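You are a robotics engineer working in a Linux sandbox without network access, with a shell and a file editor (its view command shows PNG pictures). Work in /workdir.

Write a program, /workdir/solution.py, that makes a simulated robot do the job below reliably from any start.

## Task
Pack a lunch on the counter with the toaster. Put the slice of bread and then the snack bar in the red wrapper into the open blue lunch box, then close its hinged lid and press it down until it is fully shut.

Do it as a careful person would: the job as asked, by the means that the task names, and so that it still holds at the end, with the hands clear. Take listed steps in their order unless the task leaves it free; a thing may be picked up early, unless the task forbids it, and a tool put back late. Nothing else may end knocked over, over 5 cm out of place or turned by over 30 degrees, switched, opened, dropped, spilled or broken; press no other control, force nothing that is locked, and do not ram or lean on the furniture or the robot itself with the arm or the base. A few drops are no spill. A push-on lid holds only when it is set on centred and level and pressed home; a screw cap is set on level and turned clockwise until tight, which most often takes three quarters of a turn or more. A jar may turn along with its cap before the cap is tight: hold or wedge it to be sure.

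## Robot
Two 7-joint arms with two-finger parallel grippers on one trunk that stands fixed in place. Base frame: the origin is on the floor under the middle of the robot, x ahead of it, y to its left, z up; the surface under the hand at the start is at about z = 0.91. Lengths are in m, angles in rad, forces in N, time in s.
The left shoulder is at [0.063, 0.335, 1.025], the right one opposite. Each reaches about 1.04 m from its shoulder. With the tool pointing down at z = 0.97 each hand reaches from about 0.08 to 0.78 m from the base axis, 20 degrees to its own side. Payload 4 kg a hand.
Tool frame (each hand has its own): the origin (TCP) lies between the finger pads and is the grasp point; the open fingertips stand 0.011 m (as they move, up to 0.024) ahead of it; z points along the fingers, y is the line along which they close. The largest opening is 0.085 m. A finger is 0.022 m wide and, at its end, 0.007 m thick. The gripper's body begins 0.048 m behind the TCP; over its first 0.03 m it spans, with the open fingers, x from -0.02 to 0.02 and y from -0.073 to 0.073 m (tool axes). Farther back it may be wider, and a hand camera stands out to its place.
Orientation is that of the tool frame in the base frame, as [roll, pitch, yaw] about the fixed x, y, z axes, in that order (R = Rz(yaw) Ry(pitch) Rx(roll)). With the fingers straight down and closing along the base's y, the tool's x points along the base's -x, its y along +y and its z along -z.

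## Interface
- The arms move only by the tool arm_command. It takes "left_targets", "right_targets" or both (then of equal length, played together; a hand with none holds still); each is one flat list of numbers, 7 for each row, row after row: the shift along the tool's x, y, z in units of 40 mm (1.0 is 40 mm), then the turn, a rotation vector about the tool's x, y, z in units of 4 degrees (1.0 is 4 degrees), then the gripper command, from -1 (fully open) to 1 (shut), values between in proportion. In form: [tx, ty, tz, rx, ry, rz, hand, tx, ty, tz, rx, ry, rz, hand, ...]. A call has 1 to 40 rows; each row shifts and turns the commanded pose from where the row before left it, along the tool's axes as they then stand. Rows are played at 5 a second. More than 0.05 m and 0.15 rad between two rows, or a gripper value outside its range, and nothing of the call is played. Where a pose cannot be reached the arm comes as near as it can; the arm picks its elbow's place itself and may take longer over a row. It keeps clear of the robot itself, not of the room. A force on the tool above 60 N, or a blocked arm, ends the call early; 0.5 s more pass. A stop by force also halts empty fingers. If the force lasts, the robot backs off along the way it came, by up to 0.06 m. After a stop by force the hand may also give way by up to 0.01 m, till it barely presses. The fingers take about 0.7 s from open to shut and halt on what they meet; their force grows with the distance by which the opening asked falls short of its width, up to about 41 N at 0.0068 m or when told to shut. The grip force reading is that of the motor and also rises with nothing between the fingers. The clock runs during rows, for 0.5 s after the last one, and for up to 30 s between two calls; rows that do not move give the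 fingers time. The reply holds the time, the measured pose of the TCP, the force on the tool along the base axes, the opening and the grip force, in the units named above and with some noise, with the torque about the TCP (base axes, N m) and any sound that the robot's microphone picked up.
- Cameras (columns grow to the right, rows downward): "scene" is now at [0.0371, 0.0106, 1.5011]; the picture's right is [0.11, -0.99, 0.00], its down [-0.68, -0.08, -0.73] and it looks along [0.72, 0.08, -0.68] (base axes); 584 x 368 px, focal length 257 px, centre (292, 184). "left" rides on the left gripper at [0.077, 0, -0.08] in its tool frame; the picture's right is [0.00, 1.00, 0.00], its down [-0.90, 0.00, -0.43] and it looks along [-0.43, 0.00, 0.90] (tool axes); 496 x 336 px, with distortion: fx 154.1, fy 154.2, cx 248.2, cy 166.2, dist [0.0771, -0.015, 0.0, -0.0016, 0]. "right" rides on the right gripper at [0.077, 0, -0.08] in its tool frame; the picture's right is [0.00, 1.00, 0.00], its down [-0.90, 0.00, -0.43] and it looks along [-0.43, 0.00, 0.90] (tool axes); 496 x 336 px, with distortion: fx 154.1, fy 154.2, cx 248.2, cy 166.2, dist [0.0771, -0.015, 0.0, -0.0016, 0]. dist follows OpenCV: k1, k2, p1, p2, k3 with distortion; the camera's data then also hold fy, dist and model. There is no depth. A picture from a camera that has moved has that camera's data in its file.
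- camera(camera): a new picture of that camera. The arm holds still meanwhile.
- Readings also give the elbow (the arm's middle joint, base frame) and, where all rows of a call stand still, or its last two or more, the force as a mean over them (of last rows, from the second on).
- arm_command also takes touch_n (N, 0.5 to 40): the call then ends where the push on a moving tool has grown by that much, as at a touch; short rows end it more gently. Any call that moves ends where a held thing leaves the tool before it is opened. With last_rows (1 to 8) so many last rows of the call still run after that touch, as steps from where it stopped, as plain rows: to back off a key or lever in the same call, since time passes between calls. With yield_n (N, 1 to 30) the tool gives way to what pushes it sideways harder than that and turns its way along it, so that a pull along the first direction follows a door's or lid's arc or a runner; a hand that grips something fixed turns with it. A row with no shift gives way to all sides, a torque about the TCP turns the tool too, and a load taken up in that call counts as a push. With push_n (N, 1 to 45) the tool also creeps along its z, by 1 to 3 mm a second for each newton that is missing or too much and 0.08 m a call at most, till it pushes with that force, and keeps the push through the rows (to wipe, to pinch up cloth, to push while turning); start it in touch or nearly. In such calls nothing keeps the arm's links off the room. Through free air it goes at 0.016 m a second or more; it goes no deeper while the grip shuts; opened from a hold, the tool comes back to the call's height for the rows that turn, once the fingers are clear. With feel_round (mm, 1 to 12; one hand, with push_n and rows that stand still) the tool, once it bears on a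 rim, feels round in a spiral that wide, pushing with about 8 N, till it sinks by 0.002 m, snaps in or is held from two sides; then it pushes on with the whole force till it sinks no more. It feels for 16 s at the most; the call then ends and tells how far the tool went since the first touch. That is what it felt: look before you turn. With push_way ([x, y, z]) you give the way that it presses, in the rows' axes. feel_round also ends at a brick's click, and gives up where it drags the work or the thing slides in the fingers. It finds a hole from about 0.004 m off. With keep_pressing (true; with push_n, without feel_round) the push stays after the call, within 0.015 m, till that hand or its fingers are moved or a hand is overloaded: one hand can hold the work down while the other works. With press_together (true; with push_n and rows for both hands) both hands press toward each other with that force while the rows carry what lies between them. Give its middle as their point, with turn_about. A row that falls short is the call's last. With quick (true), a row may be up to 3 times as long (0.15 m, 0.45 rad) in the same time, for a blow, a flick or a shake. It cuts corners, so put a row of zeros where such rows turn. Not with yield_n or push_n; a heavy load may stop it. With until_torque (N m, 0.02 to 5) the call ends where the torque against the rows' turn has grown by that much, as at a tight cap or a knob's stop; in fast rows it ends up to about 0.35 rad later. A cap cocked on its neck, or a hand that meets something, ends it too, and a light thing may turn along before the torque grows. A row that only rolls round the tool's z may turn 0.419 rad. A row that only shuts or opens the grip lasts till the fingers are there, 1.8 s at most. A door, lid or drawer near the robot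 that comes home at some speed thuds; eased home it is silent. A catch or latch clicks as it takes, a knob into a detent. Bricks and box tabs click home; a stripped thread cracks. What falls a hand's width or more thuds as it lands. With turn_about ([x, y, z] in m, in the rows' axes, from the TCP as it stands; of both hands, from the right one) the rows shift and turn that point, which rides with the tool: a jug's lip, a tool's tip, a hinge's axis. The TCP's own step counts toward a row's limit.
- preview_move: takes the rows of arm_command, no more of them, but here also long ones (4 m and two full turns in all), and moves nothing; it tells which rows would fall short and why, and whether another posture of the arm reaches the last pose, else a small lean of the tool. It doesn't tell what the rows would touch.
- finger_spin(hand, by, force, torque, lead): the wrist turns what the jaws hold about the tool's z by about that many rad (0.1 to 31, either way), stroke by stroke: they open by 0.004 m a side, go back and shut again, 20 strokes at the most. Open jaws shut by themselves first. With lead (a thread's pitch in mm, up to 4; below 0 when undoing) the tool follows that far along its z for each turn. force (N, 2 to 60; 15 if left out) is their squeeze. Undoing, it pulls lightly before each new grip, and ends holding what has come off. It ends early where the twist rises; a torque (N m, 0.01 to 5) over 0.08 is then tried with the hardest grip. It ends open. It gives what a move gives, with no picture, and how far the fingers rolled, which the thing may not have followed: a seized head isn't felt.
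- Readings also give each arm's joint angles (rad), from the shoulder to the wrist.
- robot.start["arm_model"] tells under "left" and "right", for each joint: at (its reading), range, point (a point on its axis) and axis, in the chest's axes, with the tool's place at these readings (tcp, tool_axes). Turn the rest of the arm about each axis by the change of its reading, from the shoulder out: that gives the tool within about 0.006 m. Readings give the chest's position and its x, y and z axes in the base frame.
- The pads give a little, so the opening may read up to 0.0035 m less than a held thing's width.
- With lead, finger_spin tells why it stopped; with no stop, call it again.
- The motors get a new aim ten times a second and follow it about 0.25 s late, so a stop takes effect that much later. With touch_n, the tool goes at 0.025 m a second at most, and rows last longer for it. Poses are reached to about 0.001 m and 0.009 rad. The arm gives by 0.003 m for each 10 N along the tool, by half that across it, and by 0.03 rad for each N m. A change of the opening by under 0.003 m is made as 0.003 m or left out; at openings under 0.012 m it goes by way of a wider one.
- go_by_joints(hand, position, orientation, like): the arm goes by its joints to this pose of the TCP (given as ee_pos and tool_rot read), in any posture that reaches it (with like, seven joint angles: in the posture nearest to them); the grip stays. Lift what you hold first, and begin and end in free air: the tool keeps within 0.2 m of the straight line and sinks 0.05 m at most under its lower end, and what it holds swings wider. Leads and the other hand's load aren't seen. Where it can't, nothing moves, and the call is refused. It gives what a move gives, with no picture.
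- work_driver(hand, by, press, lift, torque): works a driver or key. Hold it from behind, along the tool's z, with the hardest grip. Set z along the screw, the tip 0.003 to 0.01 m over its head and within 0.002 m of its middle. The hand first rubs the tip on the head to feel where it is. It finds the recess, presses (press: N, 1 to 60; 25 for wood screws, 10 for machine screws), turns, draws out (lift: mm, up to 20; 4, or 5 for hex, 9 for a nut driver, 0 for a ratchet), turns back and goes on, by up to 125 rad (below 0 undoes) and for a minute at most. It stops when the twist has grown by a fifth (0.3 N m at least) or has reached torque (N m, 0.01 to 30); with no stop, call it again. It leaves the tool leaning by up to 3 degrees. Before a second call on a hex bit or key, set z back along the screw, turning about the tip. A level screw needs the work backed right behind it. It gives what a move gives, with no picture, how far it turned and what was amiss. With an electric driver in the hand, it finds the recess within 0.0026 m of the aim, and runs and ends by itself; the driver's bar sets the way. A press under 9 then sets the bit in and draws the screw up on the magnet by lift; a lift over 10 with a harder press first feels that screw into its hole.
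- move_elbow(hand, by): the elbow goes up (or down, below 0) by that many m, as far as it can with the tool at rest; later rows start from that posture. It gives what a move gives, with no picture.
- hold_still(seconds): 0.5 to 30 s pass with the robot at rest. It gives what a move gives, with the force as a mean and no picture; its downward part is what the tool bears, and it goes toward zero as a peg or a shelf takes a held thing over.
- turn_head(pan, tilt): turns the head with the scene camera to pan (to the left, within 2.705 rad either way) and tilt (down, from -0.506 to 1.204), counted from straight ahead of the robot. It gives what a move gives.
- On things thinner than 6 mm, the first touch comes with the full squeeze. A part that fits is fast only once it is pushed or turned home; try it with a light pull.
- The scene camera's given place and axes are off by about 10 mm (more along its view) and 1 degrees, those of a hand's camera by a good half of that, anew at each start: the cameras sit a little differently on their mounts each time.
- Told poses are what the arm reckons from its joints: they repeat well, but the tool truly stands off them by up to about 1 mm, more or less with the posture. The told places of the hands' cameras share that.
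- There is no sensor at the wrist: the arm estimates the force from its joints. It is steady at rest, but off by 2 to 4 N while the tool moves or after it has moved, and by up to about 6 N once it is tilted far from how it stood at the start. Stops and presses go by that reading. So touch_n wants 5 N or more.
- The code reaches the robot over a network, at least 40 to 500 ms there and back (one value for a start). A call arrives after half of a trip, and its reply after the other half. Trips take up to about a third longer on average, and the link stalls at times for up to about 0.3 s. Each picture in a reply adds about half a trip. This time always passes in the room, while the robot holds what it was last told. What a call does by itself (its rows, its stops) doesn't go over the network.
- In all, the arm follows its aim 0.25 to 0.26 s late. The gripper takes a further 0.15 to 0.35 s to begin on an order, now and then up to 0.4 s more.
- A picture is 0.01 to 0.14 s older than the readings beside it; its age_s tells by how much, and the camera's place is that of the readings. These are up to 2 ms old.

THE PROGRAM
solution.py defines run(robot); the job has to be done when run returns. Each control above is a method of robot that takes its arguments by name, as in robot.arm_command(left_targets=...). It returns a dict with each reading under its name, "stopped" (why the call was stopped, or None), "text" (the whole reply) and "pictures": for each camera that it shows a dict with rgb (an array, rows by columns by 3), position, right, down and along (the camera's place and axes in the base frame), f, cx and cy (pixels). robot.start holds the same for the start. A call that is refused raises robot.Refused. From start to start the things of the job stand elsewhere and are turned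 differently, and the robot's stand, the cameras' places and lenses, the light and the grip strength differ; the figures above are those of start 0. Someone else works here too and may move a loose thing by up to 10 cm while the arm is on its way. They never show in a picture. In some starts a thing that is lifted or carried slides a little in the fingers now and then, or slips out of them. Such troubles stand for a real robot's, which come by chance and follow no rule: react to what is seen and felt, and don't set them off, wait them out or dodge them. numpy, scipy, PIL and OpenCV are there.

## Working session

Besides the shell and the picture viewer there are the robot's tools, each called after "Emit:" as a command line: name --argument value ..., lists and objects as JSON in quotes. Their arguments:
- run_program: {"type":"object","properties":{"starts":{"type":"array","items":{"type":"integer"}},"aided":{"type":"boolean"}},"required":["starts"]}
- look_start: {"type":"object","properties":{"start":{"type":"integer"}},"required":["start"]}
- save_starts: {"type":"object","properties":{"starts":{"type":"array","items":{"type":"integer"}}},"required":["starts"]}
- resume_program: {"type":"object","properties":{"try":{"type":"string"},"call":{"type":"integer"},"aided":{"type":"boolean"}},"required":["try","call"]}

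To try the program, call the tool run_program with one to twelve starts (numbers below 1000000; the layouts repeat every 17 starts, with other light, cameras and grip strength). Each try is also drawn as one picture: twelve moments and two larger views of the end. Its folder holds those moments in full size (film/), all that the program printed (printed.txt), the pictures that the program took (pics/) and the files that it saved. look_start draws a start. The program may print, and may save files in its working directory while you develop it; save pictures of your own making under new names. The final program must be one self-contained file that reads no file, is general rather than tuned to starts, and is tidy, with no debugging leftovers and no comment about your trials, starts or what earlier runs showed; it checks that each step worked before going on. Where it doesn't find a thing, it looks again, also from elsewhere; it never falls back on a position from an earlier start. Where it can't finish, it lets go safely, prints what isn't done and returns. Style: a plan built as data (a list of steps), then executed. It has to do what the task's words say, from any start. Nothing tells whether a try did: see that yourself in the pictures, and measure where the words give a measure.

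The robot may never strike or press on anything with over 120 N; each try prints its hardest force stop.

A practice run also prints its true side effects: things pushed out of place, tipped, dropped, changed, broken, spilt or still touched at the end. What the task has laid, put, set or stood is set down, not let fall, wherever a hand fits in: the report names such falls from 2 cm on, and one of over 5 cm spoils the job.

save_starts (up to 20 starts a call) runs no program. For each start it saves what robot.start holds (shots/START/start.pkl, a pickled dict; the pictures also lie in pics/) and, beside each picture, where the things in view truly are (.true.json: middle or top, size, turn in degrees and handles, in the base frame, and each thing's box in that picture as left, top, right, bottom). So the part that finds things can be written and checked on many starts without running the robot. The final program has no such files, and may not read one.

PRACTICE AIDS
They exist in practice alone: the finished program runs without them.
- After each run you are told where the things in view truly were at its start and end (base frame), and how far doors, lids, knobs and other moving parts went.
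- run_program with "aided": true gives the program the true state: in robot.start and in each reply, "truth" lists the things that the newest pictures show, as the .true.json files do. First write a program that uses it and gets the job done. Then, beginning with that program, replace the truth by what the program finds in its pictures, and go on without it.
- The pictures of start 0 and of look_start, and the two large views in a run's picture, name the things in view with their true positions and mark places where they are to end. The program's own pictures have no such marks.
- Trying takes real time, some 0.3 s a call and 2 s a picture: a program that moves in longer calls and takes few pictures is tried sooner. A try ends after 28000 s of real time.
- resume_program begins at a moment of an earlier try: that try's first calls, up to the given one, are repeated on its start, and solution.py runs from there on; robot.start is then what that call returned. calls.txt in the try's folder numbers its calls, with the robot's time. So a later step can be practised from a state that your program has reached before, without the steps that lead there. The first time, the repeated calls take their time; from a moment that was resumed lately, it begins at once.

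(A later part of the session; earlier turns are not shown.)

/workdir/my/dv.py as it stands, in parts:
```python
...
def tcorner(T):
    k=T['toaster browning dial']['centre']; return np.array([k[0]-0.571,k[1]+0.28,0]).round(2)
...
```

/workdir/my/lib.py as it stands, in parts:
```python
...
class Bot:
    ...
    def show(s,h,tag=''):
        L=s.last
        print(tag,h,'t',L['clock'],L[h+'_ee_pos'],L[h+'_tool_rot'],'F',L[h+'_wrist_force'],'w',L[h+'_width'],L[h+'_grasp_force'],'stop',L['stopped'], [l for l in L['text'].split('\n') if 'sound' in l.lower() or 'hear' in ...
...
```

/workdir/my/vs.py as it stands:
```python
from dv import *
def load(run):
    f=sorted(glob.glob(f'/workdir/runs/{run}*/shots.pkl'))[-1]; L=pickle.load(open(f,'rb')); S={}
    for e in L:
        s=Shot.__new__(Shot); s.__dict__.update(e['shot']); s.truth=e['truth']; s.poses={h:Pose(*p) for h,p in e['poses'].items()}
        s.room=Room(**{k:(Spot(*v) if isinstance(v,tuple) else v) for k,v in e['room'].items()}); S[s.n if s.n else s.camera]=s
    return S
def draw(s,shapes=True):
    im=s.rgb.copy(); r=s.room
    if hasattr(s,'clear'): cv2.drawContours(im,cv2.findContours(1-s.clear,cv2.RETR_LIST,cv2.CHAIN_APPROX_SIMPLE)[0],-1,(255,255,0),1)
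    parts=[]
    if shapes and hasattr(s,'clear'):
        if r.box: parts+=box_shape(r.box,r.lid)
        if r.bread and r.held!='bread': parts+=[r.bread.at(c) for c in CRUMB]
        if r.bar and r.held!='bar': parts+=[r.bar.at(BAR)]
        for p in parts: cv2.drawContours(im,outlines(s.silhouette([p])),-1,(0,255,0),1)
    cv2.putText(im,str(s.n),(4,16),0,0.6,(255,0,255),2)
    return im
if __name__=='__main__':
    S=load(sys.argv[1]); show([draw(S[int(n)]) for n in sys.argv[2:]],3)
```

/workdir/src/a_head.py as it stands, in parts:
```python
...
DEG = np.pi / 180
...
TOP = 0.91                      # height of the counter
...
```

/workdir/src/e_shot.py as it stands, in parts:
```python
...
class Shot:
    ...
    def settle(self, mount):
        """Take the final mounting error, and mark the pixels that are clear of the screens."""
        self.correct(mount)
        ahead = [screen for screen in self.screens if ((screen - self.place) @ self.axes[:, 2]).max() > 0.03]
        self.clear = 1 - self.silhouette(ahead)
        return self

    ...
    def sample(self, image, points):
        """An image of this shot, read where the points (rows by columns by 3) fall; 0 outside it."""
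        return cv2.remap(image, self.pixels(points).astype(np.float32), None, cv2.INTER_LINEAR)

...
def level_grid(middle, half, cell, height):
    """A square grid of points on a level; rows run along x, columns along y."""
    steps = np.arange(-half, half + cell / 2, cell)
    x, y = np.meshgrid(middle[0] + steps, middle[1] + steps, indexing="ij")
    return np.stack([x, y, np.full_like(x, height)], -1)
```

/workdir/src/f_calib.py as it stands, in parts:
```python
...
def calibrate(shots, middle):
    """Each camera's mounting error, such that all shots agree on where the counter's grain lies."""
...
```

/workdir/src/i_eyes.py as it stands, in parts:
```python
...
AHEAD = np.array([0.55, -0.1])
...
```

Emit:
run_program --starts '[136,139,141,143,145,147,149,150]' --aided true

```text
start 136: the program ran to its end; ended at 284 s after 160 calls; force stops 0; side effects: none; picture: runs/032_start136/film.png
truly, at the start (base frame, m): slice of bread middle [0.422, 0.044, 0.917]; lunch box middle [0.712, 0.015, 0.931], turned 180.0 degrees; snack bar middle [0.352, -0.134, 0.921], turned 90.0 degrees; lunch box lid middle [0.711, -0.097, 1.02], turned to 105.0 degrees (shut 0.0, open 105.0); lime middle [0.45, -0.305, 0.933], turned -90.0 degrees; toaster cancel button middle [0.575, -0.22, 0.948], slid to -0.0 (shut 0.0, open 0.002); toaster browning dial middle [0.571, -0.28, 0.948], turned to 100.0 degrees (shut 0.0, open 250.0); range oven dial middle [0.332, 0.25, 0.857], turned to 0.0 degrees (shut 0.0, open 260.0); toaster lever middle [0.681, -0.25, 1.036], slid to -0.0 (shut 0.0, open 0.076); range front right knob middle [0.332, 0.354, 0.857], turned to 180.0 degrees (shut 180.0, open 0.0); toaster middle [0.712, -0.25, 1.005],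 turned -90.0 degrees
truly, at the end (base frame, m): slice of bread middle [0.74, 0.013, 0.92]; lunch box middle [0.711, 0.013, 0.931], turned 180.0 degrees; snack bar middle [0.732, 0.021, 0.936], turned 180.0 degrees; lunch box lid middle [0.711, 0.016, 0.977], turned to -0.0 degrees (shut 0.0, open 105.0); sponge middle [0.41, 0.83, 0.926]; range front left knob middle [0.332, 0.665, 0.857], turned to 180.0 degrees (shut 180.0, open 0.0); saucepan lid middle [0.5, 0.671, 1.035], turned -90.0 degrees; range back left knob middle [0.332, 0.561, 0.857], turned to 180.0 degrees (shut 180.0, open 0.0); saucepan middle [0.5, 0.587, 0.969], turned -90.0 degrees; range back right knob middle [0.332, 0.457, 0.857], turned to 180.0 degrees (shut 180.0, open 0.0)
truly, parts that move: lunch box lid turns from 0 (shut) to 105 (open) degrees: 105 at the start, -0 to 105 on the way, -0 at the end; toaster cancel button slides from 0 (shut) to 2 (open) mm: -0 at the start, -0 to -0 on the way, -0 at the end; toaster browning dial turns from 0 (shut) to 250 (open) degrees: 100 at the start, 100 to 100 on the way, 100 at the end; range oven dial turns from 0 (shut) to 260 (open) degrees: 0 at the start, 0 to 0 on the way, 0 at the end; toaster lever slides from 0 (shut) to 76 (open) mm: -0 at the start, -0 to -0 on the way, -0 at the end; range front right knob turns from 180 (shut) to 0 (open) degrees: 180 at the start, 180 to 180 on the way, 180 at the end; range back right knob turns from 180 (shut) to 0 (open) degrees: 180 at the start, 180 to 180 on the way, 180 at the end; range back left knob turns from 180 (shut) to 0 (open) degrees: 180 at the start, 180 to 180 on the way, 180 at the end
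Done: the bread and the snack bar are in the lunch box, and its lid is shut.

start 139: the program ran to its end; ended at 447 s after 173 calls; force stops 0; side effects: none; picture: runs/032_start139/film.png
truly, at the start (base frame, m): slice of bread middle [0.386, 0.1, 0.917]; lunch box middle [0.578, 0.032, 0.931], turned 74.0 degrees; snack bar middle [0.317, -0.034, 0.921], turned 72.0 degrees; lunch box lid middle [0.471, 0.063, 1.02], turned to 105.0 degrees (shut 0.0, open 105.0); lime middle [0.4, -0.23, 0.933], turned -90.0 degrees; toaster cancel button middle [0.525, -0.22, 0.948], slid to -0.0 (shut 0.0, open 0.002); toaster lever middle [0.631, -0.25, 1.036], slid to -0.0 (shut 0.0, open 0.076); toaster browning dial middle [0.521, -0.28, 0.948], turned to 100.0 degrees (shut 0.0, open 250.0); range oven dial middle [0.282, 0.25, 0.857], turned to 0.0 degrees (shut 0.0, open 260.0); toaster middle [0.662, -0.25, 1.005], turned -90.0 degrees; range front right knob middle [0.282, 0.354, 0.857], turned to 180.0 degrees (shut 180.0, open 0.0)
truly, at the end (base frame, m): slice of bread middle [0.583, 0.06, 0.921]; lunch box middle [0.577, 0.033, 0.931], turned 74.0 degrees; snack bar middle [0.59, 0.05, 0.937], turned -106.0 degrees; lunch box lid middle [0.58, 0.032, 0.977], turned to -0.0 degrees (shut 0.0, open 105.0); saucepan middle [0.45, 0.587, 0.969], turned -90.0 degrees; range back left knob middle [0.282, 0.561, 0.857], turned to 180.0 degrees (shut 180.0, open 0.0); range back right knob middle [0.282, 0.457, 0.857], turned to 180.0 degrees (shut 180.0, open 0.0)
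truly, parts that move: lunch box lid turns from 0 (shut) to 105 (open) degrees: 105 at the start, -0 to 105 on the way, -0 at the end; toaster cancel button slides from 0 (shut) to 2 (open) mm: -0 at the start, -0 to -0 on the way, -0 at the end; toaster lever slides from 0 (shut) to 76 (open) mm: -0 at the start, -0 to -0 on the way, -0 at the end; toaster browning dial turns from 0 (shut) to 250 (open) degrees: 100 at the start, 100 to 100 on the way, 100 at the end; range oven dial turns from 0 (shut) to 260 (open) degrees: 0 at the start, 0 to 0 on the way, 0 at the end; range front right knob turns from 180 (shut) to 0 (open) degrees: 180 at the start, 180 to 180 on the way, 180 at the end; range back right knob turns from 180 (shut) to 0 (open) degrees: 180 at the start, 180 to 180 on the way, 180 at the end; range back left knob turns from 180 (shut) to 0 (open) degrees: 180 at the start, 180 to 180 on the way, 180 at the end
Done: the bread and the snack bar are in the lunch box, and its lid is shut.

start 141: the program ran to its end; ended at 334 s after 119 calls; force stops 2, the hardest at 68 N; side effects: none; picture: runs/032_start141/film.png
truly, at the start (base frame, m): slice of bread middle [0.519, 0.112, 0.917]; lunch box middle [0.76, 0.056, 0.931], turned 88.0 degrees; snack bar middle [0.549, -0.02, 0.921], turned -11.0 degrees; lunch box lid middle [0.648, 0.059, 1.02], turned to 105.0 degrees (shut 0.0, open 105.0); lime middle [0.58, -0.22, 0.933], turned -90.0 degrees; range oven dial middle [0.382, 0.3, 0.857], turned to 0.0 degrees (shut 0.0, open 260.0); toaster browning dial middle [0.621, -0.23, 0.948], turned to 100.0 degrees (shut 0.0, open 250.0); toaster lever middle [0.731, -0.2, 1.036], slid to -0.0 (shut 0.0, open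 0.076); range front right knob middle [0.382, 0.404, 0.857], turned to 180.0 degrees (shut 180.0, open 0.0)
truly, at the end (base frame, m): slice of bread middle [0.474, 0.11, 0.917]; lunch box middle [0.76, 0.056, 0.932], turned 88.0 degrees; snack bar middle [0.549, -0.02, 0.921], turned -11.0 degrees; lunch box lid middle [0.648, 0.059, 1.02], turned to 105.0 degrees (shut 0.0, open 105.0); range front left knob middle [0.382, 0.715, 0.857], turned to 180.0 degrees (shut 180.0, open 0.0); range back left knob middle [0.382, 0.611, 0.857], turned to 180.0 degrees (shut 180.0, open 0.0); saucepan lid middle [0.55, 0.721, 1.035], turned -90.0 degrees; saucepan middle [0.55, 0.637, 0.969], turned -90.0 degrees; range back right knob middle [0.382, 0.507, 0.857], turned to 180.0 degrees (shut 180.0, open 0.0)
truly, parts that move: lunch box lid turns from 0 (shut) to 105 (open) degrees: 105 at the start, 105 to 105 on the way, 105 at the end; range oven dial turns from 0 (shut) to 260 (open) degrees: 0 at the start, 0 to 0 on the way, 0 at the end; toaster browning dial turns from 0 (shut) to 250 (open) degrees: 100 at the start, 100 to 100 on the way, 100 at the end; toaster lever slides from 0 (shut) to 76 (open) mm: -0 at the start, -0 to -0 on the way, -0 at the end; range front right knob turns from 180 (shut) to 0 (open) degrees: 180 at the start, 180 to 180 on the way, 180 at the end; range back right knob turns from 180 (shut) to 0 (open) degrees: 180 at the start, 180 to 180 on the way, 180 at the end; range back left knob turns from 180 (shut) to 0 (open) degrees: 180 at the start, 180 to 180 on the way, 180 at the end; range front left knob turns from 180 (shut) to 0 (open) degrees: 180 at the start, 180 to 180 on the way, 180 at the end
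Setback at 'take the bread': the move 'enter' ended early: None
Setback at 'take the bread': the move 'enter' ended early: stopped in row 7 (left hand): the force on the tool passed its limit at 68 N (the readings are from after the stop); the commanded pose is now the measured one
Setback at 'take the bread': there is no clear way to take the bread
Setback at 'take the bread': the move 'enter' ended early: None
Setback at 'take the bread': the move 'start' ended early: None
Setback at 'take the bread': the move 'enter' ended early: stopped in row 6 (left hand): the force on the tool passed its limit at 61 N (the readings are from after the stop); the commanded pose is now the measured one
Not done: take the bread; lay the bread in the box; ease the bread flat; take the snack bar; set the snack bar in the box; fold the lid down; press the lid shut; take the hands away

start 143: the program ran to its end; ended at 298 s after 145 calls; force stops 0; side effects: none; picture: runs/032_start143/film.png
truly, at the start (base frame, m): slice of bread middle [0.447, 0.075, 0.917]; lunch box middle [0.674, 0.104, 0.931], turned -166.0 degrees; snack bar middle [0.431, -0.113, 0.921], turned 114.0 degrees; lunch box lid middle [0.702, -0.004, 1.02], turned to 105.0 degrees (shut 0.0, open 105.0); lime middle [0.467, -0.22, 0.933], turned -90.0 degrees; range oven dial middle [0.382, 0.3, 0.857], turned to 0.0 degrees (shut 0.0, open 260.0); toaster browning dial middle [0.621, -0.23, 0.948], turned to 100.0 degrees (shut 0.0, open 250.0); toaster lever middle [0.731, -0.2, 1.036], slid to -0.0 (shut 0.0, open 0.076); range front right knob middle [0.382, 0.404, 0.857], turned to 180.0 degrees (shut 180.0, open 0.0)
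truly, at the end (base frame, m): slice of bread middle [0.703, 0.107, 0.92]; lunch box middle [0.666, 0.096, 0.931], turned -165.0 degrees; snack bar middle [0.684, 0.108, 0.937], turned -164.0 degrees; lunch box lid middle [0.666, 0.099, 0.977], turned to -0.0 degrees (shut 0.0, open 105.0); range front left knob middle [0.382, 0.715, 0.857], turned to 180.0 degrees (shut 180.0, open 0.0); range back left knob middle [0.382, 0.611, 0.857], turned to 180.0 degrees (shut 180.0, open 0.0); saucepan lid middle [0.55, 0.721, 1.035], turned -90.0 degrees; sponge middle [0.46, 0.88, 0.926]; saucepan middle [0.55, 0.637, 0.969], turned -90.0 degrees; range back right knob middle [0.382, 0.507, 0.857], turned to 180.0 degrees (shut 180.0, open 0.0)
truly, parts that move: lunch box lid turns from 0 (shut) to 105 (open) degrees: 105 at the start, -0 to 105 on the way, -0 at the end; range oven dial turns from 0 (shut) to 260 (open) degrees: 0 at the start, 0 to 0 on the way, 0 at the end; toaster browning dial turns from 0 (shut) to 250 (open) degrees: 100 at the start, 100 to 100 on the way, 100 at the end; toaster lever slides from 0 (shut) to 76 (open) mm: -0 at the start, -0 to -0 on the way, -0 at the end; range front right knob turns from 180 (shut) to 0 (open) degrees: 180 at the start, 180 to 180 on the way, 180 at the end; range back right knob turns from 180 (shut) to 0 (open) degrees: 180 at the start, 180 to 180 on the way, 180 at the end; range back left knob turns from 180 (shut) to 0 (open) degrees: 180 at the start, 180 to 180 on the way, 180 at the end; range front left knob turns from 180 (shut) to 0 (open) degrees: 180 at the start, 180 to 180 on the way, 180 at the end
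Done: the bread and the snack bar are in the lunch box, and its lid is shut.

start 145: the program ran to its end; ended at 257 s after 150 calls; force stops 0; side effects: none; picture: runs/032_start145/film.png
truly, at the start (base frame, m): slice of bread middle [0.433, 0.098, 0.917]; lunch box middle [0.651, 0.167, 0.931], turned -156.0 degrees; snack bar middle [0.504, -0.049, 0.921], turned 34.0 degrees; lunch box lid middle [0.697, 0.065, 1.02], turned to 105.0 degrees (shut 0.0, open 105.0); lime middle [0.561, -0.17, 0.933], turned -90.0 degrees; toaster browning dial middle [0.621, -0.18, 0.948], turned to 100.0 degrees (shut 0.0, open 250.0); range oven dial middle [0.382, 0.35, 0.857], turned to 0.0 degrees (shut 0.0, open 260.0); toaster lever middle [0.731, -0.15, 1.036], slid to -0.0 (shut 0.0, open 0.076); range front right knob middle [0.382, 0.454, 0.857], turned to 180.0 degrees (shut 180.0, open 0.0)
truly, at the end (base frame, m): slice of bread middle [0.677, 0.177, 0.92]; lunch box middle [0.651, 0.165, 0.931], turned -155.0 degrees; snack bar middle [0.667, 0.178, 0.937], turned 24.0 degrees; lunch box lid middle [0.65, 0.168, 0.977], turned to -0.0 degrees (shut 0.0, open 105.0); range front left knob middle [0.382, 0.765, 0.857], turned to 180.0 degrees (shut 180.0, open 0.0); range back left knob middle [0.382, 0.661, 0.857], turned to 180.0 degrees (shut 180.0, open 0.0); saucepan lid middle [0.55, 0.771, 1.035], turned -90.0 degrees; range back right knob middle [0.382, 0.557, 0.857], turned to 180.0 degrees (shut 180.0, open 0.0); sponge middle [0.46, 0.93, 0.926]; saucepan middle [0.55, 0.687, 0.969], turned -90.0 degrees; range front right knob middle [0.382, 0.454, 0.857], turned to 180.0 degrees (shut 180.0, open 0.0)
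truly, parts that move: lunch box lid turns from 0 (shut) to 105 (open) degrees: 105 at the start, 0 to 105 on the way, -0 at the end; toaster browning dial turns from 0 (shut) to 250 (open) degrees: 100 at the start, 100 to 100 on the way, 100 at the end; range oven dial turns from 0 (shut) to 260 (open) degrees: 0 at the start, 0 to 0 on the way, 0 at the end; toaster lever slides from 0 (shut) to 76 (open) mm: -0 at the start, -0 to -0 on the way, -0 at the end; range front right knob turns from 180 (shut) to 0 (open) degrees: 180 at the start, 180 to 180 on the way, 180 at the end; range back right knob turns from 180 (shut) to 0 (open) degrees: 180 at the start, 180 to 180 on the way, 180 at the end; range back left knob turns from 180 (shut) to 0 (open) degrees: 180 at the start, 180 to 180 on the way, 180 at the end; range front left knob turns from 180 (shut) to 0 (open) degrees: 180 at the start, 180 to 180 on the way, 180 at the end
Done: the bread and the snack bar are in the lunch box, and its lid is shut.

start 147: the program ran to its end; ended at 294 s after 164 calls; force stops 0; side effects: none; picture: runs/032_start147/film.png
truly, at the start (base frame, m): slice of bread middle [0.481, 0.15, 0.917]; lunch box middle [0.687, 0.073, 0.931], turned -177.0 degrees; snack bar middle [0.441, -0.313, 0.921], turned 165.0 degrees; lunch box lid middle [0.693, -0.039, 1.02], turned to 105.0 degrees (shut 0.0, open 105.0); lime middle [0.448, -0.22, 0.933], turned -90.0 degrees; range oven dial middle [0.382, 0.3, 0.857], turned to 0.0 degrees (shut 0.0, open 260.0); toaster browning dial middle [0.621, -0.23, 0.948], turned to 100.0 degrees (shut 0.0, open 250.0); toaster lever middle [0.731, -0.2, 1.036], slid to -0.0 (shut 0.0, open 0.076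); range front right knob middle [0.382, 0.404, 0.857], turned to 180.0 degrees (shut 180.0, open 0.0)
truly, at the end (base frame, m): slice of bread middle [0.714, 0.074, 0.92]; lunch box middle [0.688, 0.072, 0.931], turned -177.0 degrees; lunch box lid middle [0.688, 0.074, 0.977], turned to -0.0 degrees (shut 0.0, open 105.0); range front left knob middle [0.382, 0.715, 0.857], turned to 180.0 degrees (shut 180.0, open 0.0); range back left knob middle [0.382, 0.611, 0.857], turned to 180.0 degrees (shut 180.0, open 0.0); saucepan lid middle [0.55, 0.721, 1.035], turned -90.0 degrees; saucepan middle [0.55, 0.637, 0.969], turned -90.0 degrees; range back right knob middle [0.382, 0.507, 0.857], turned to 180.0 degrees (shut 180.0, open 0.0)
truly, parts that move: lunch box lid turns from 0 (shut) to 105 (open) degrees: 105 at the start, -0 to 105 on the way, -0 at the end; range oven dial turns from 0 (shut) to 260 (open) degrees: 0 at the start, 0 to 0 on the way, 0 at the end; toaster browning dial turns from 0 (shut) to 250 (open) degrees: 100 at the start, 100 to 100 on the way, 100 at the end; toaster lever slides from 0 (shut) to 76 (open) mm: -0 at the start, -0 to -0 on the way, -0 at the end; range front right knob turns from 180 (shut) to 0 (open) degrees: 180 at the start, 180 to 180 on the way, 180 at the end; range back right knob turns from 180 (shut) to 0 (open) degrees: 180 at the start, 180 to 180 on the way, 180 at the end; range back left knob turns from 180 (shut) to 0 (open) degrees: 180 at the start, 180 to 180 on the way, 180 at the end; range front left knob turns from 180 (shut) to 0 (open) degrees: 180 at the start, 180 to 180 on the way, 180 at the end
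Done: the bread and the snack bar are in the lunch box, and its lid is shut.

start 149: the program ran to its end; ended at 333 s after 172 calls; force stops 0; side effects: none; picture: runs/032_start149/film.png
truly, at the start (base frame, m): slice of bread middle [0.4, 0.082, 0.917]; lunch box middle [0.63, -0.019, 0.931], turned 130.0 degrees; snack bar middle [0.382, -0.079, 0.921], turned 120.0 degrees; lunch box lid middle [0.545, -0.092, 1.02], turned to 105.0 degrees (shut 0.0, open 105.0); lime middle [0.45, -0.239, 0.933], turned -90.0 degrees; range oven dial middle [0.332, 0.25, 0.857], turned to 0.0 degrees (shut 0.0, open 260.0); toaster browning dial middle [0.571, -0.28, 0.948], turned to 100.0 degrees (shut 0.0, open 250.0); toaster lever middle [0.681, -0.25, 1.036], slid to -0.0 (shut 0.0, open 0.076); range front right knob middle [0.332, 0.354, 0.857], turned to 180.0 degrees (shut 180.0, open 0.0); toaster middle [0.712, -0.25, 1.005], turned -90.0 degrees
truly, at the end (base frame, m): slice of bread middle [0.657, -0.047, 0.92]; lunch box middle [0.63, -0.02, 0.931], turned 130.0 degrees; snack bar middle [0.649, -0.03, 0.936], turned 132.0 degrees; lunch box lid middle [0.632, -0.018, 0.977], turned to -0.0 degrees (shut 0.0, open 105.0); range back left knob middle [0.332, 0.561, 0.857], turned to 180.0 degrees (shut 180.0, open 0.0); saucepan middle [0.5, 0.587, 0.969], turned -90.0 degrees; range back right knob middle [0.332, 0.457, 0.857], turned to 180.0 degrees (shut 180.0, open 0.0)
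truly, parts that move: lunch box lid turns from 0 (shut) to 105 (open) degrees: 105 at the start, -0 to 105 on the way, -0 at the end; range oven dial turns from 0 (shut) to 260 (open) degrees: 0 at the start, 0 to 0 on the way, 0 at the end; toaster browning dial turns from 0 (shut) to 250 (open) degrees: 100 at the start, 100 to 100 on the way, 100 at the end; toaster lever slides from 0 (shut) to 76 (open) mm: -0 at the start, -0 to -0 on the way, -0 at the end; range front right knob turns from 180 (shut) to 0 (open) degrees: 180 at the start, 180 to 180 on the way, 180 at the end; range back right knob turns from 180 (shut) to 0 (open) degrees: 180 at the start, 180 to 180 on the way, 180 at the end; range back left knob turns from 180 (shut) to 0 (open) degrees: 180 at the start, 180 to 180 on the way, 180 at the end; range front left knob turns from 180 (shut) to 0 (open) degrees: 180 at the start, 180 to 180 on the way, 180 at the end
Setback at 'take the snack bar': the bar is no longer seen where it was
Done: the bread and the snack bar are in the lunch box, and its lid is shut.

start 150: the program ran to its end; ended at 328 s after 150 calls; force stops 0; side effects: none; picture: runs/032_start150/film.png
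truly, at the start (base frame, m): slice of bread middle [0.504, 0.151, 0.917]; lunch box middle [0.736, 0.11, 0.931], turned -165.0 degrees; snack bar middle [0.392, 0.042, 0.921], turned 86.0 degrees; lunch box lid middle [0.765, 0.002, 1.02], turned to 105.0 degrees (shut 0.0, open 105.0); lime middle [0.531, -0.22, 0.933], turned -90.0 degrees; toaster browning dial middle [0.621, -0.23, 0.948], turned to 100.0 degrees (shut 0.0, open 250.0); range oven dial middle [0.382, 0.3, 0.857], turned to 0.0 degrees (shut 0.0, open 260.0); toaster lever middle [0.731, -0.2, 1.036], slid to -0.0 (shut 0.0, open 0.076); range front right knob middle [0.382, 0.404, 0.857], turned to 180.0 degrees (shut 180.0, open 0.0)
truly, at the end (base frame, m): lunch box middle [0.736, 0.11, 0.931], turned -165.0 degrees; lunch box lid middle [0.735, 0.112, 0.977], turned to -0.0 degrees (shut 0.0, open 105.0); range front left knob middle [0.382, 0.715, 0.857], turned to 180.0 degrees (shut 180.0, open 0.0); range back left knob middle [0.382, 0.611, 0.857], turned to 180.0 degrees (shut 180.0, open 0.0); saucepan lid middle [0.55, 0.721, 1.035], turned -90.0 degrees; saucepan middle [0.55, 0.637, 0.969], turned -90.0 degrees; range back right knob middle [0.382, 0.507, 0.857], turned to 180.0 degrees (shut 180.0, open 0.0)
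truly, parts that move: lunch box lid turns from 0 (shut) to 105 (open) degrees: 105 at the start, -0 to 105 on the way, -0 at the end; toaster browning dial turns from 0 (shut) to 250 (open) degrees: 100 at the start, 100 to 100 on the way, 100 at the end; range oven dial turns from 0 (shut) to 260 (open) degrees: 0 at the start, 0 to 0 on the way, 0 at the end; toaster lever slides from 0 (shut) to 76 (open) mm: -0 at the start, -0 to -0 on the way, -0 at the end; range front right knob turns from 180 (shut) to 0 (open) degrees: 180 at the start, 180 to 180 on the way, 180 at the end; range back right knob turns from 180 (shut) to 0 (open) degrees: 180 at the start, 180 to 180 on the way, 180 at the end; range back left knob turns from 180 (shut) to 0 (open) degrees: 180 at the start, 180 to 180 on the way, 180 at the end; range front left knob turns from 180 (shut) to 0 (open) degrees: 180 at the start, 180 to 180 on the way, 180 at the end
Done: the bread and the snack bar are in the lunch box, and its lid is shut.
```

```bash
cd /workdir/my; cat > z12.py <<'E'
from vs import *
for f in sorted(glob.glob('/workdir/runs/03*/shots.pkl')):
    run=f.split('/')[-2]; S=load(run); s=[x for x in S.values() if x.room.corner][0]
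    d=tcorner(s.truth); print(run,np.round((s.room.corner.place-d-(0.328,0.16,TOP))[:2]*1000),round(s.room.corner.yaw/DEG,1),'toaster',np.round((s.room.toaster.place-d-(0.712,-0.25,TOP))[:2]*1000),end=' | ')
S=load('032_start141'); V=[x for x in S.values() if x.room.corner is None]; c=[x for x in S.values() if x.room.corner][0].room.corner
M,a,t=calibrate(V,AHEAD); print(a,t,M)
ims=[]
for s in V:
    s.settle(M[s.camera]); g=level_grid(AHEAD,0.45,0.003,TOP); im=s.sample(s.rgb,g); im[s.sample(s.clear,g)==0]//=3
    cv2.circle(im,(int((c.place[1]-AHEAD[1]+.45)/.003),int((c.place[0]-AHEAD[0]+.45)/.003)),4,(0,255,0),1); ims.append(np.ascontiguousarray(im[::-1,::-1]))
show(ims,5)
E
python3 z12.py
```

```text
030_start10 [1. 0.] 0.0 toaster [ 0. -1.] | 030_start12 [-0.  0.] 0.0 toaster [4. 2.] | 030_start13 [ 2. -1.] 0.0 toaster [-1.  4.] | 030_start14 [1. 2.] 0.0 toaster [4. 3.] | 030_start15 [-0.  1.] 0.0 toaster [-0. -2.] | 030_start16 [1. 0.] 0.0 toaster [ 5. -1.] | 031_start119 [ 1. -0.] 0.0 toaster [ 2. -6.] | 031_start120 [ 1. -0.] 0.0 toaster [ 2. -4.] | 031_start121 [1. 2.] 0.0 toaster [ 5. -0.] | 031_start123 [ 1. -0.] 0.0 toaster [3. 2.] | 031_start124 [ 0. -1.] 0.0 toaster [-4.  3.] | 031_start125 [ 1. -0.] 0.0 toaster [ 6. -2.] | 032_start136 [2. 2.] 0.0 toaster [-3. -2.] | 032_start139 [-0.  1.] 0.0 toaster [-1.  4.] | 032_start141 [72.  0.] 0.0 toaster [ 6. -2.] | 032_start143 [1. 1.] 0.0 toaster [ 7. -0.] | 032_start145 [ 0. -1.] 0.0 toaster [ 3. -0.] | 032_start147 [1. 0.] 0.0 toaster [ 5. -1.] | 032_start149 [0. 1.] 0.0 toaster [ 5. -1.] | 032_start150 [0. 1.] 0.0 toaster [5. 1.] | 2161 2371 {'left': array([-0.0104,  0.0046,  0.0111, -0.0097, -0.0051,  0.0091]), 'right': array([-0.0016, -0.0019, -0.0087, -0.0088, -0.0035, -0.0007]), 'scene': array([ 0.0021,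 -0.0006, -0.0067, -0.0121, -0.0017,  0.0072])}
```

View /workdir/my/z.png

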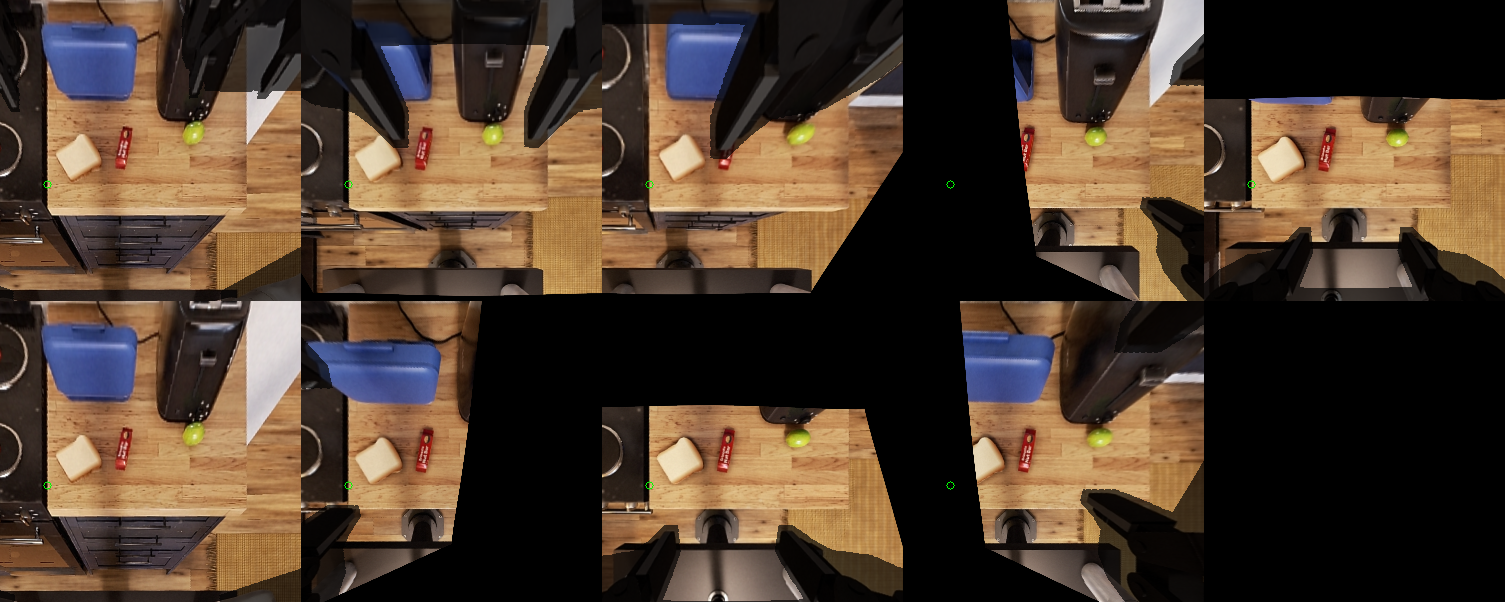

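```bash
cd /workdir && wc -l src/*.py && cat src/g_find.py
```

```text
  143 src/a_head.py
  113 src/b_arm.py
  369 src/c_motion.py
   88 src/d_room.py
   90 src/e_shot.py
   68 src/f_calib.py
  257 src/g_find.py
  241 src/h_moves.py
  139 src/i_eyes.py
  293 src/j_job.py
 1801 total

# ---------------------------------------------------------------- finding things

def rounded(half_x, half_y, radius, height):
    """The outline of a rectangle with round corners, at a height."""
    angles = np.arange(4)[:, None] * np.pi / 2 + np.linspace(0, np.pi / 2, 4)
    middles = np.array([[1, 1], [-1, 1], [-1, -1], [1, -1]])[:, None] * (half_x - radius, half_y - radius)
    flat = (middles + radius * np.stack([np.cos(angles), np.sin(angles)], -1)).reshape(-1, 2)
    return np.column_stack([flat, np.full(len(flat), height)])


# Shapes, as the corners of convex parts. The bread's x points to its domed end; its pale crumb lies off-centre.
TRAY = np.vstack([rounded(0.097, 0.061, 0.018, 0), rounded(0.104, 0.068, 0.02, 0.043)])
LID = np.vstack([rounded(0.104, 0.068, 0.02, 0), rounded(0.100, 0.064, 0.02, LID_DEPTH)]) - (0, HINGE[1], 0)
BAR = np.vstack([rounded(0.062, 0.017, 0.001, 0.0105), rounded(0.05, 0.014, 0.001, 0.021),
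                 rounded(0.05, 0.014, 0.001, 0)])
CRUMB = [rounded(0.050, 0.042, 0.007, BREAD_SIZE[2]) + (-0.005, 0.003, 0),
         rounded(0.012, 0.012, 0.011, BREAD_SIZE[2]) + (0.033, 0.041, 0)]
TOASTER = np.vstack([rounded(0.135, 0.085, 0.04, 0), rounded(0.13, 0.08, 0.04, 0.18)])


def box_shape(spot, lid):
    hinge, axes = lid_frame(spot, lid)
    return [spot.at(TRAY), hinge + LID @ axes.T]


def standing(x, y, yaw, rise=0.0):
    return Spot(np.array([x, y, TOP + rise]), float(wrap(yaw)))


def ramp(x, low, high):
    return np.clip((x - low) / (high - low), 0, 1).astype(np.float32)


def channels(shot):
    return cv2.split(cv2.GaussianBlur(shot.rgb.astype(np.float32), (0, 0), 0.7))


def blueness(shot):
    red, green, blue = channels(shot)
    return ramp((blue - np.maximum(red, green)) / (blue + red + 20), 0.02, 0.12)


def redness(shot):
    red, green, blue = channels(shot)
    return (red - 2 * green + blue) / (red + green + 20) * (red > 1.3 * blue)


def greenness(shot):
    red, green, blue = channels(shot)
    return ramp((green - red) / (green + red + 20), -0.05, -0.01) * (green > 1.5 * blue + 10)


def darkness(shot):
    return ramp(channels(shot)[0], 120, 80) * (1 - blueness(shot))


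def paleness(shot):
    """The share of blue in warm, light colours: higher on crumb than on crust or wood."""
    red, green, blue = channels(shot)
    return blue / (red + 10) * ((red > 70) & (red > blue) & (green > blue))


def outlines(mask):
    return cv2.findContours(np.uint8(mask), cv2.RETR_EXTERNAL, cv2.CHAIN_APPROX_SIMPLE)[0]


def filled(outline, like):
    return cv2.drawContours(np.zeros(like.shape, np.float32), [outline], -1, 1, -1)


def patches(shot, mask, height, corner, least, most):
    """(place, outline) of each patch of a mask that lies over the counter or hob and has a fitting area."""
    found = []
    for outline in outlines(mask * shot.clear):
        if cv2.contourArea(outline) > 20:
            moments = cv2.moments(np.float32(shot.on_level(np.float64(outline[:, 0]), height)[:, :2]))
            if least < moments["m00"] < most:
                place = np.array([moments["m10"] / moments["m00"], moments["m01"] / moments["m00"], TOP])
                x, y, _ = corner.local(place)
                if -0.03 < x < 0.6 and -0.62 < y < 0.3:
                    found.append((place, outline))
    return found


class Match(NamedTuple):
    """A fitted shape, with how well it covers its mask and how much of it is in view."""
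    spot: Spot = None
    overlap: float = 0.0
    in_view: float = 0.0
    lid: float = None

    def worth(self):
        return self.overlap * min(self.in_view, 0.9)


class Evidence:
    """Masks of a thing in some shots, against which shapes are scored."""

    def __init__(self, shots, masks):
        self.views = [(shot, mask * shot.clear) for shot, mask in zip(shots, masks)]

    def overlap(self, parts):
        """Intersection over union of a shape's silhouette and the masks."""
        both = either = 0.0
        for shot, mask in self.views:
            canvas = shot.silhouette(parts) & shot.clear
            drawn = cv2.countNonZero(canvas)
            common = cv2.mean(mask, canvas)[0] * drawn
            both, either = both + common, either + drawn + cv2.sumElems(mask)[0] - common
        return both / max(either, 1)

    def fit(self, shape, guesses, steps, tries=1):
        """The parameters with which a shape covers the masks best, its overlap and its share in view."""
        def misfit(scaled):
            return -self.overlap(shape(*(scaled * steps)))

        def polish(scaled, size):
            simplex = scaled + size * np.vstack([np.zeros(len(steps)), np.eye(len(steps))])
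            return minimize(misfit, scaled, method="Nelder-Mead",
                            options=dict(initial_simplex=simplex, xatol=size / 12, fatol=1, maxfev=150))

        ranked = sorted(np.array(guesses) / steps, key=misfit)[:tries]
        best = polish(min((polish(guess, 1.0) for guess in ranked), key=lambda r: r.fun).x, 0.3).x * steps
        parts = shape(*best)
        return best, self.overlap(parts), max(shot.share_in_view(parts[0]) for shot, _ in self.views)


def find_corner(shots, middle):
    """The counter's front left corner: two straight edges that all shots show in the same place."""
    steps = np.arange(-0.45, 0.451, 0.002)
    flat = level_grid((0, 0), 0.45, 0.002, 0)
    images = [np.dstack([np.log(shot.rgb.astype(np.float32) + 20), cv2.erode(shot.clear, None, borderValue=0)])
              for shot in shots]

    def peak(strengths, wanted):
        profile = np.convolve(np.mean(strengths, 0), [0.25, 0.5, 0.25], "same") * wanted
        i = int(np.clip(profile.argmax(), 1, len(profile) - 2))
        before, top, after = profile[i - 1:i + 2]
        return top, i + 1, steps[i + 1] + 0.001 * (after - before) / (2 * top - before - after + 1e-9)

    def edges(yaw):
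        frame, fronts, sides = standing(*middle[:2], yaw), [], []
        views = [shot.sample(image, frame.at(flat)) for shot, image in zip(shots, images)]
        for view in views:
            band = view[:, np.abs(steps) < 0.22]
            seen = band[2:, :, 3] * band[:-2, :, 3] > 0.99
            change = np.linalg.norm(band[2:, :, :3] - band[:-2, :, :3], axis=-1)
            fronts.append(np.log(0.02 + ((np.minimum(change, 0.5) * seen).sum(1) + 1) / (seen.sum(1) + 20)) + 4)
        front, row, x = peak(fronts, steps[1:-1] < 0)
        for view in views:
            band = view[row + 10:row + 220]
            seen = band[:, 2:, 3] * band[:, :-2, 3] > 0.99
            sides.append(((band[:, :-2, 0] - band[:, 2:, 0]) * seen).sum(0) / (seen.sum(0) + 30))
        side, _, y = peak(sides, steps[1:-1] > 0)
        return front + side, Spot(frame.at((x, y, 0)), yaw)

    return max(map(edges, np.arange(-6, 6.1, 1.0) * DEG), key=lambda found: found[0])[1]


def find_toaster(shots, corner):
    """The big dark block on the counter."""
    masks = []
    for shot in shots:
        over_counter = corner.at(list(product((0.1, 0.6), (-0.6, -0.03), (0, 0.19))))
        zone = filled(cv2.convexHull(np.int32(shot.pixels(over_counter))), shot.clear)
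        masks.append(darkness(shot) * zone)
    guesses = [corner.at((x, y, 0))[:2] for x in np.arange(0.15, 0.5, 0.04) for y in np.arange(-0.55, -0.1, 0.04)]
    best, *score = Evidence(shots, masks).fit(lambda x, y: [standing(x, y, corner.yaw).at(TOASTER)],
                                              guesses, np.array([0.02, 0.02]))
    return Match(standing(*best, corner.yaw), *score)


def find_fruit(shot, corner):
    found = patches(shot, greenness(shot) > 0.5, TOP + 0.023, corner, 0.0006, 0.008)
    found = [(place, outline) for place, outline in found if corner.local(place)[1] < 0]
    return Spot(max(found, key=lambda patch: cv2.contourArea(patch[1]))[0], 0.0) if found else None


def find_box(shots, corner, near, lids):
    """The box, searched round a spot or (None) everywhere; with several lid angles, the angle is fitted too."""
    zone, masks, places = block("zone", corner.place, corner.axes, (0, -0.6, 0), (0.58, 0.25, 0.15)), [], []
    for shot in shots:
        blue = blueness(shot)
        masks.append(np.zeros_like(blue))
        for outline in outlines((blue > 0.5) * shot.clear):
            rays = unit(shot.rays(np.float64(outline[:, 0])))
            inside = zone.distance(shot.place + np.arange(0.05, 1.2, 0.02)[:, None, None] * rays) < 0
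            if cv2.contourArea(outline) > 150 and inside.any(0).mean() > 0.4:
                masks[-1] += filled(outline, blue)
                places.append(np.median(shot.on_level(np.float64(outline[:, 0]), TOP + 0.05), 0))
    if not places:
        return Match()
    if near:
        guesses = [(*near.place[:2], near.yaw, lid) for lid in lids]
    else:
        offsets = np.array(list(product(np.arange(-0.09, 0.1, 0.03), repeat=2)))
        guesses = [(*place, yaw * DEG, lid) for place in np.median(places, 0)[:2] + offsets
                   for yaw in range(0, 360, 20) for lid in lids[:2]]
    free = 4 if len(lids) > 1 else 3
    best, *score = Evidence(shots, masks).fit(
        lambda x, y, yaw, lid=lids[0]: box_shape(standing(x, y, yaw), lid),
        np.array(guesses)[:, :free], np.array([0.01, 0.01, 6 * DEG, 6 * DEG])[:free], 2 if near else 5)
    return Match(standing(*best[:3]), *score, best[3] if free == 4 else lids[0])


def find_bar(shot, corner, rise=0.0):
    matches, red = [Match()], redness(shot)
    for level in (0.2, 0.26):
        mask = cv2.morphologyEx(np.uint8(red > level), cv2.MORPH_OPEN, np.ones((3, 3), np.uint8))
        mask = cv2.morphologyEx(mask, cv2.MORPH_CLOSE, np.ones((7, 7), np.uint8))
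        for place, outline in patches(shot, mask, TOP + rise + 0.012, corner, 0.0015, 0.01):
            best, *score = Evidence([shot], [filled(cv2.convexHull(outline), mask)]).fit(
                lambda x, y, yaw: [standing(x, y, yaw, rise).at(BAR)],
                [(*place[:2], yaw * DEG) for yaw in range(0, 180, 10)], np.array([0.005, 0.005, 5 * DEG]))
            matches.append(Match(standing(*best, rise), *score))
    return max(matches, key=Match.worth)


def shows_crust(shot, spot):
    """Whether brown crust borders paler crumb along the domed end and the broad side of a slice at a spot."""
    pale = paleness(shot)
    for first, last, inward, most in (((0.052, -0.032), (0.052, 0.024), (-0.015, 0, 0), 0.84),
                                      ((-0.039, -0.046), (0.033, -0.046), (0, 0.015, 0), 0.68)):
        band = np.linspace((*first, BREAD_SIZE[2]), (*last, BREAD_SIZE[2]), 9)
        points = spot.at([band, band + inward])
        crust, crumb = shot.sample(pale, points)[:, shot.sample(shot.clear, points).all(0)]
        if len(crust) < 2 or np.mean(crust < most * crumb) < 0.5:
            return False
    return True


def find_bread(shot, corner, rise=0.0):
    pale, found = paleness(shot), []
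    for level in np.arange(0.4, 0.8, 0.03):
        mask = cv2.morphologyEx(np.uint8(pale > level), cv2.MORPH_OPEN, np.ones((5, 5), np.uint8))
        for place, outline in patches(shot, mask, TOP + rise + BREAD_SIZE[2], corner, 0.004, 0.012):
            patch = filled(outline, pale)
            inner, outer = (cv2.dilate(patch, np.ones((size, size), np.uint8)) for size in (5, 13))
            ring = pale[(outer > inner) & (shot.clear > 0)]
            if len(ring):
                found.append((np.percentile(pale[patch > 0], 20) / (np.percentile(ring, 80) + 0.01), place, patch))
    tried, matches = [], [Match()]
    for contrast, place, patch in sorted(found, key=lambda candidate: -candidate[0]):
        if contrast < 1.15 or any(np.linalg.norm(place - other) < 0.04 for other in tried):
            continue
        tried.append(place)
        crumb = np.median(pale[patch > 0])
        mask = ramp(pale, 0.74 * crumb, 0.86 * crumb) * cv2.dilate(patch, np.ones((7, 7), np.uint8))
        guesses = [(*standing(*place[:2], yaw).at((0.005, -0.003, 0))[:2], yaw) for yaw in np.arange(0, 360, 15) * DEG]
        best, *score = Evidence([shot], [mask]).fit(
            lambda x, y, yaw: [standing(x, y, yaw, rise).at(part) for part in CRUMB],
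            guesses, np.array([0.005, 0.005, 5 * DEG]), 6)
        if shows_crust(shot, standing(*best, rise)):
            matches.append(Match(standing(*best, rise), *score))
    return max(matches, key=Match.worth)
```

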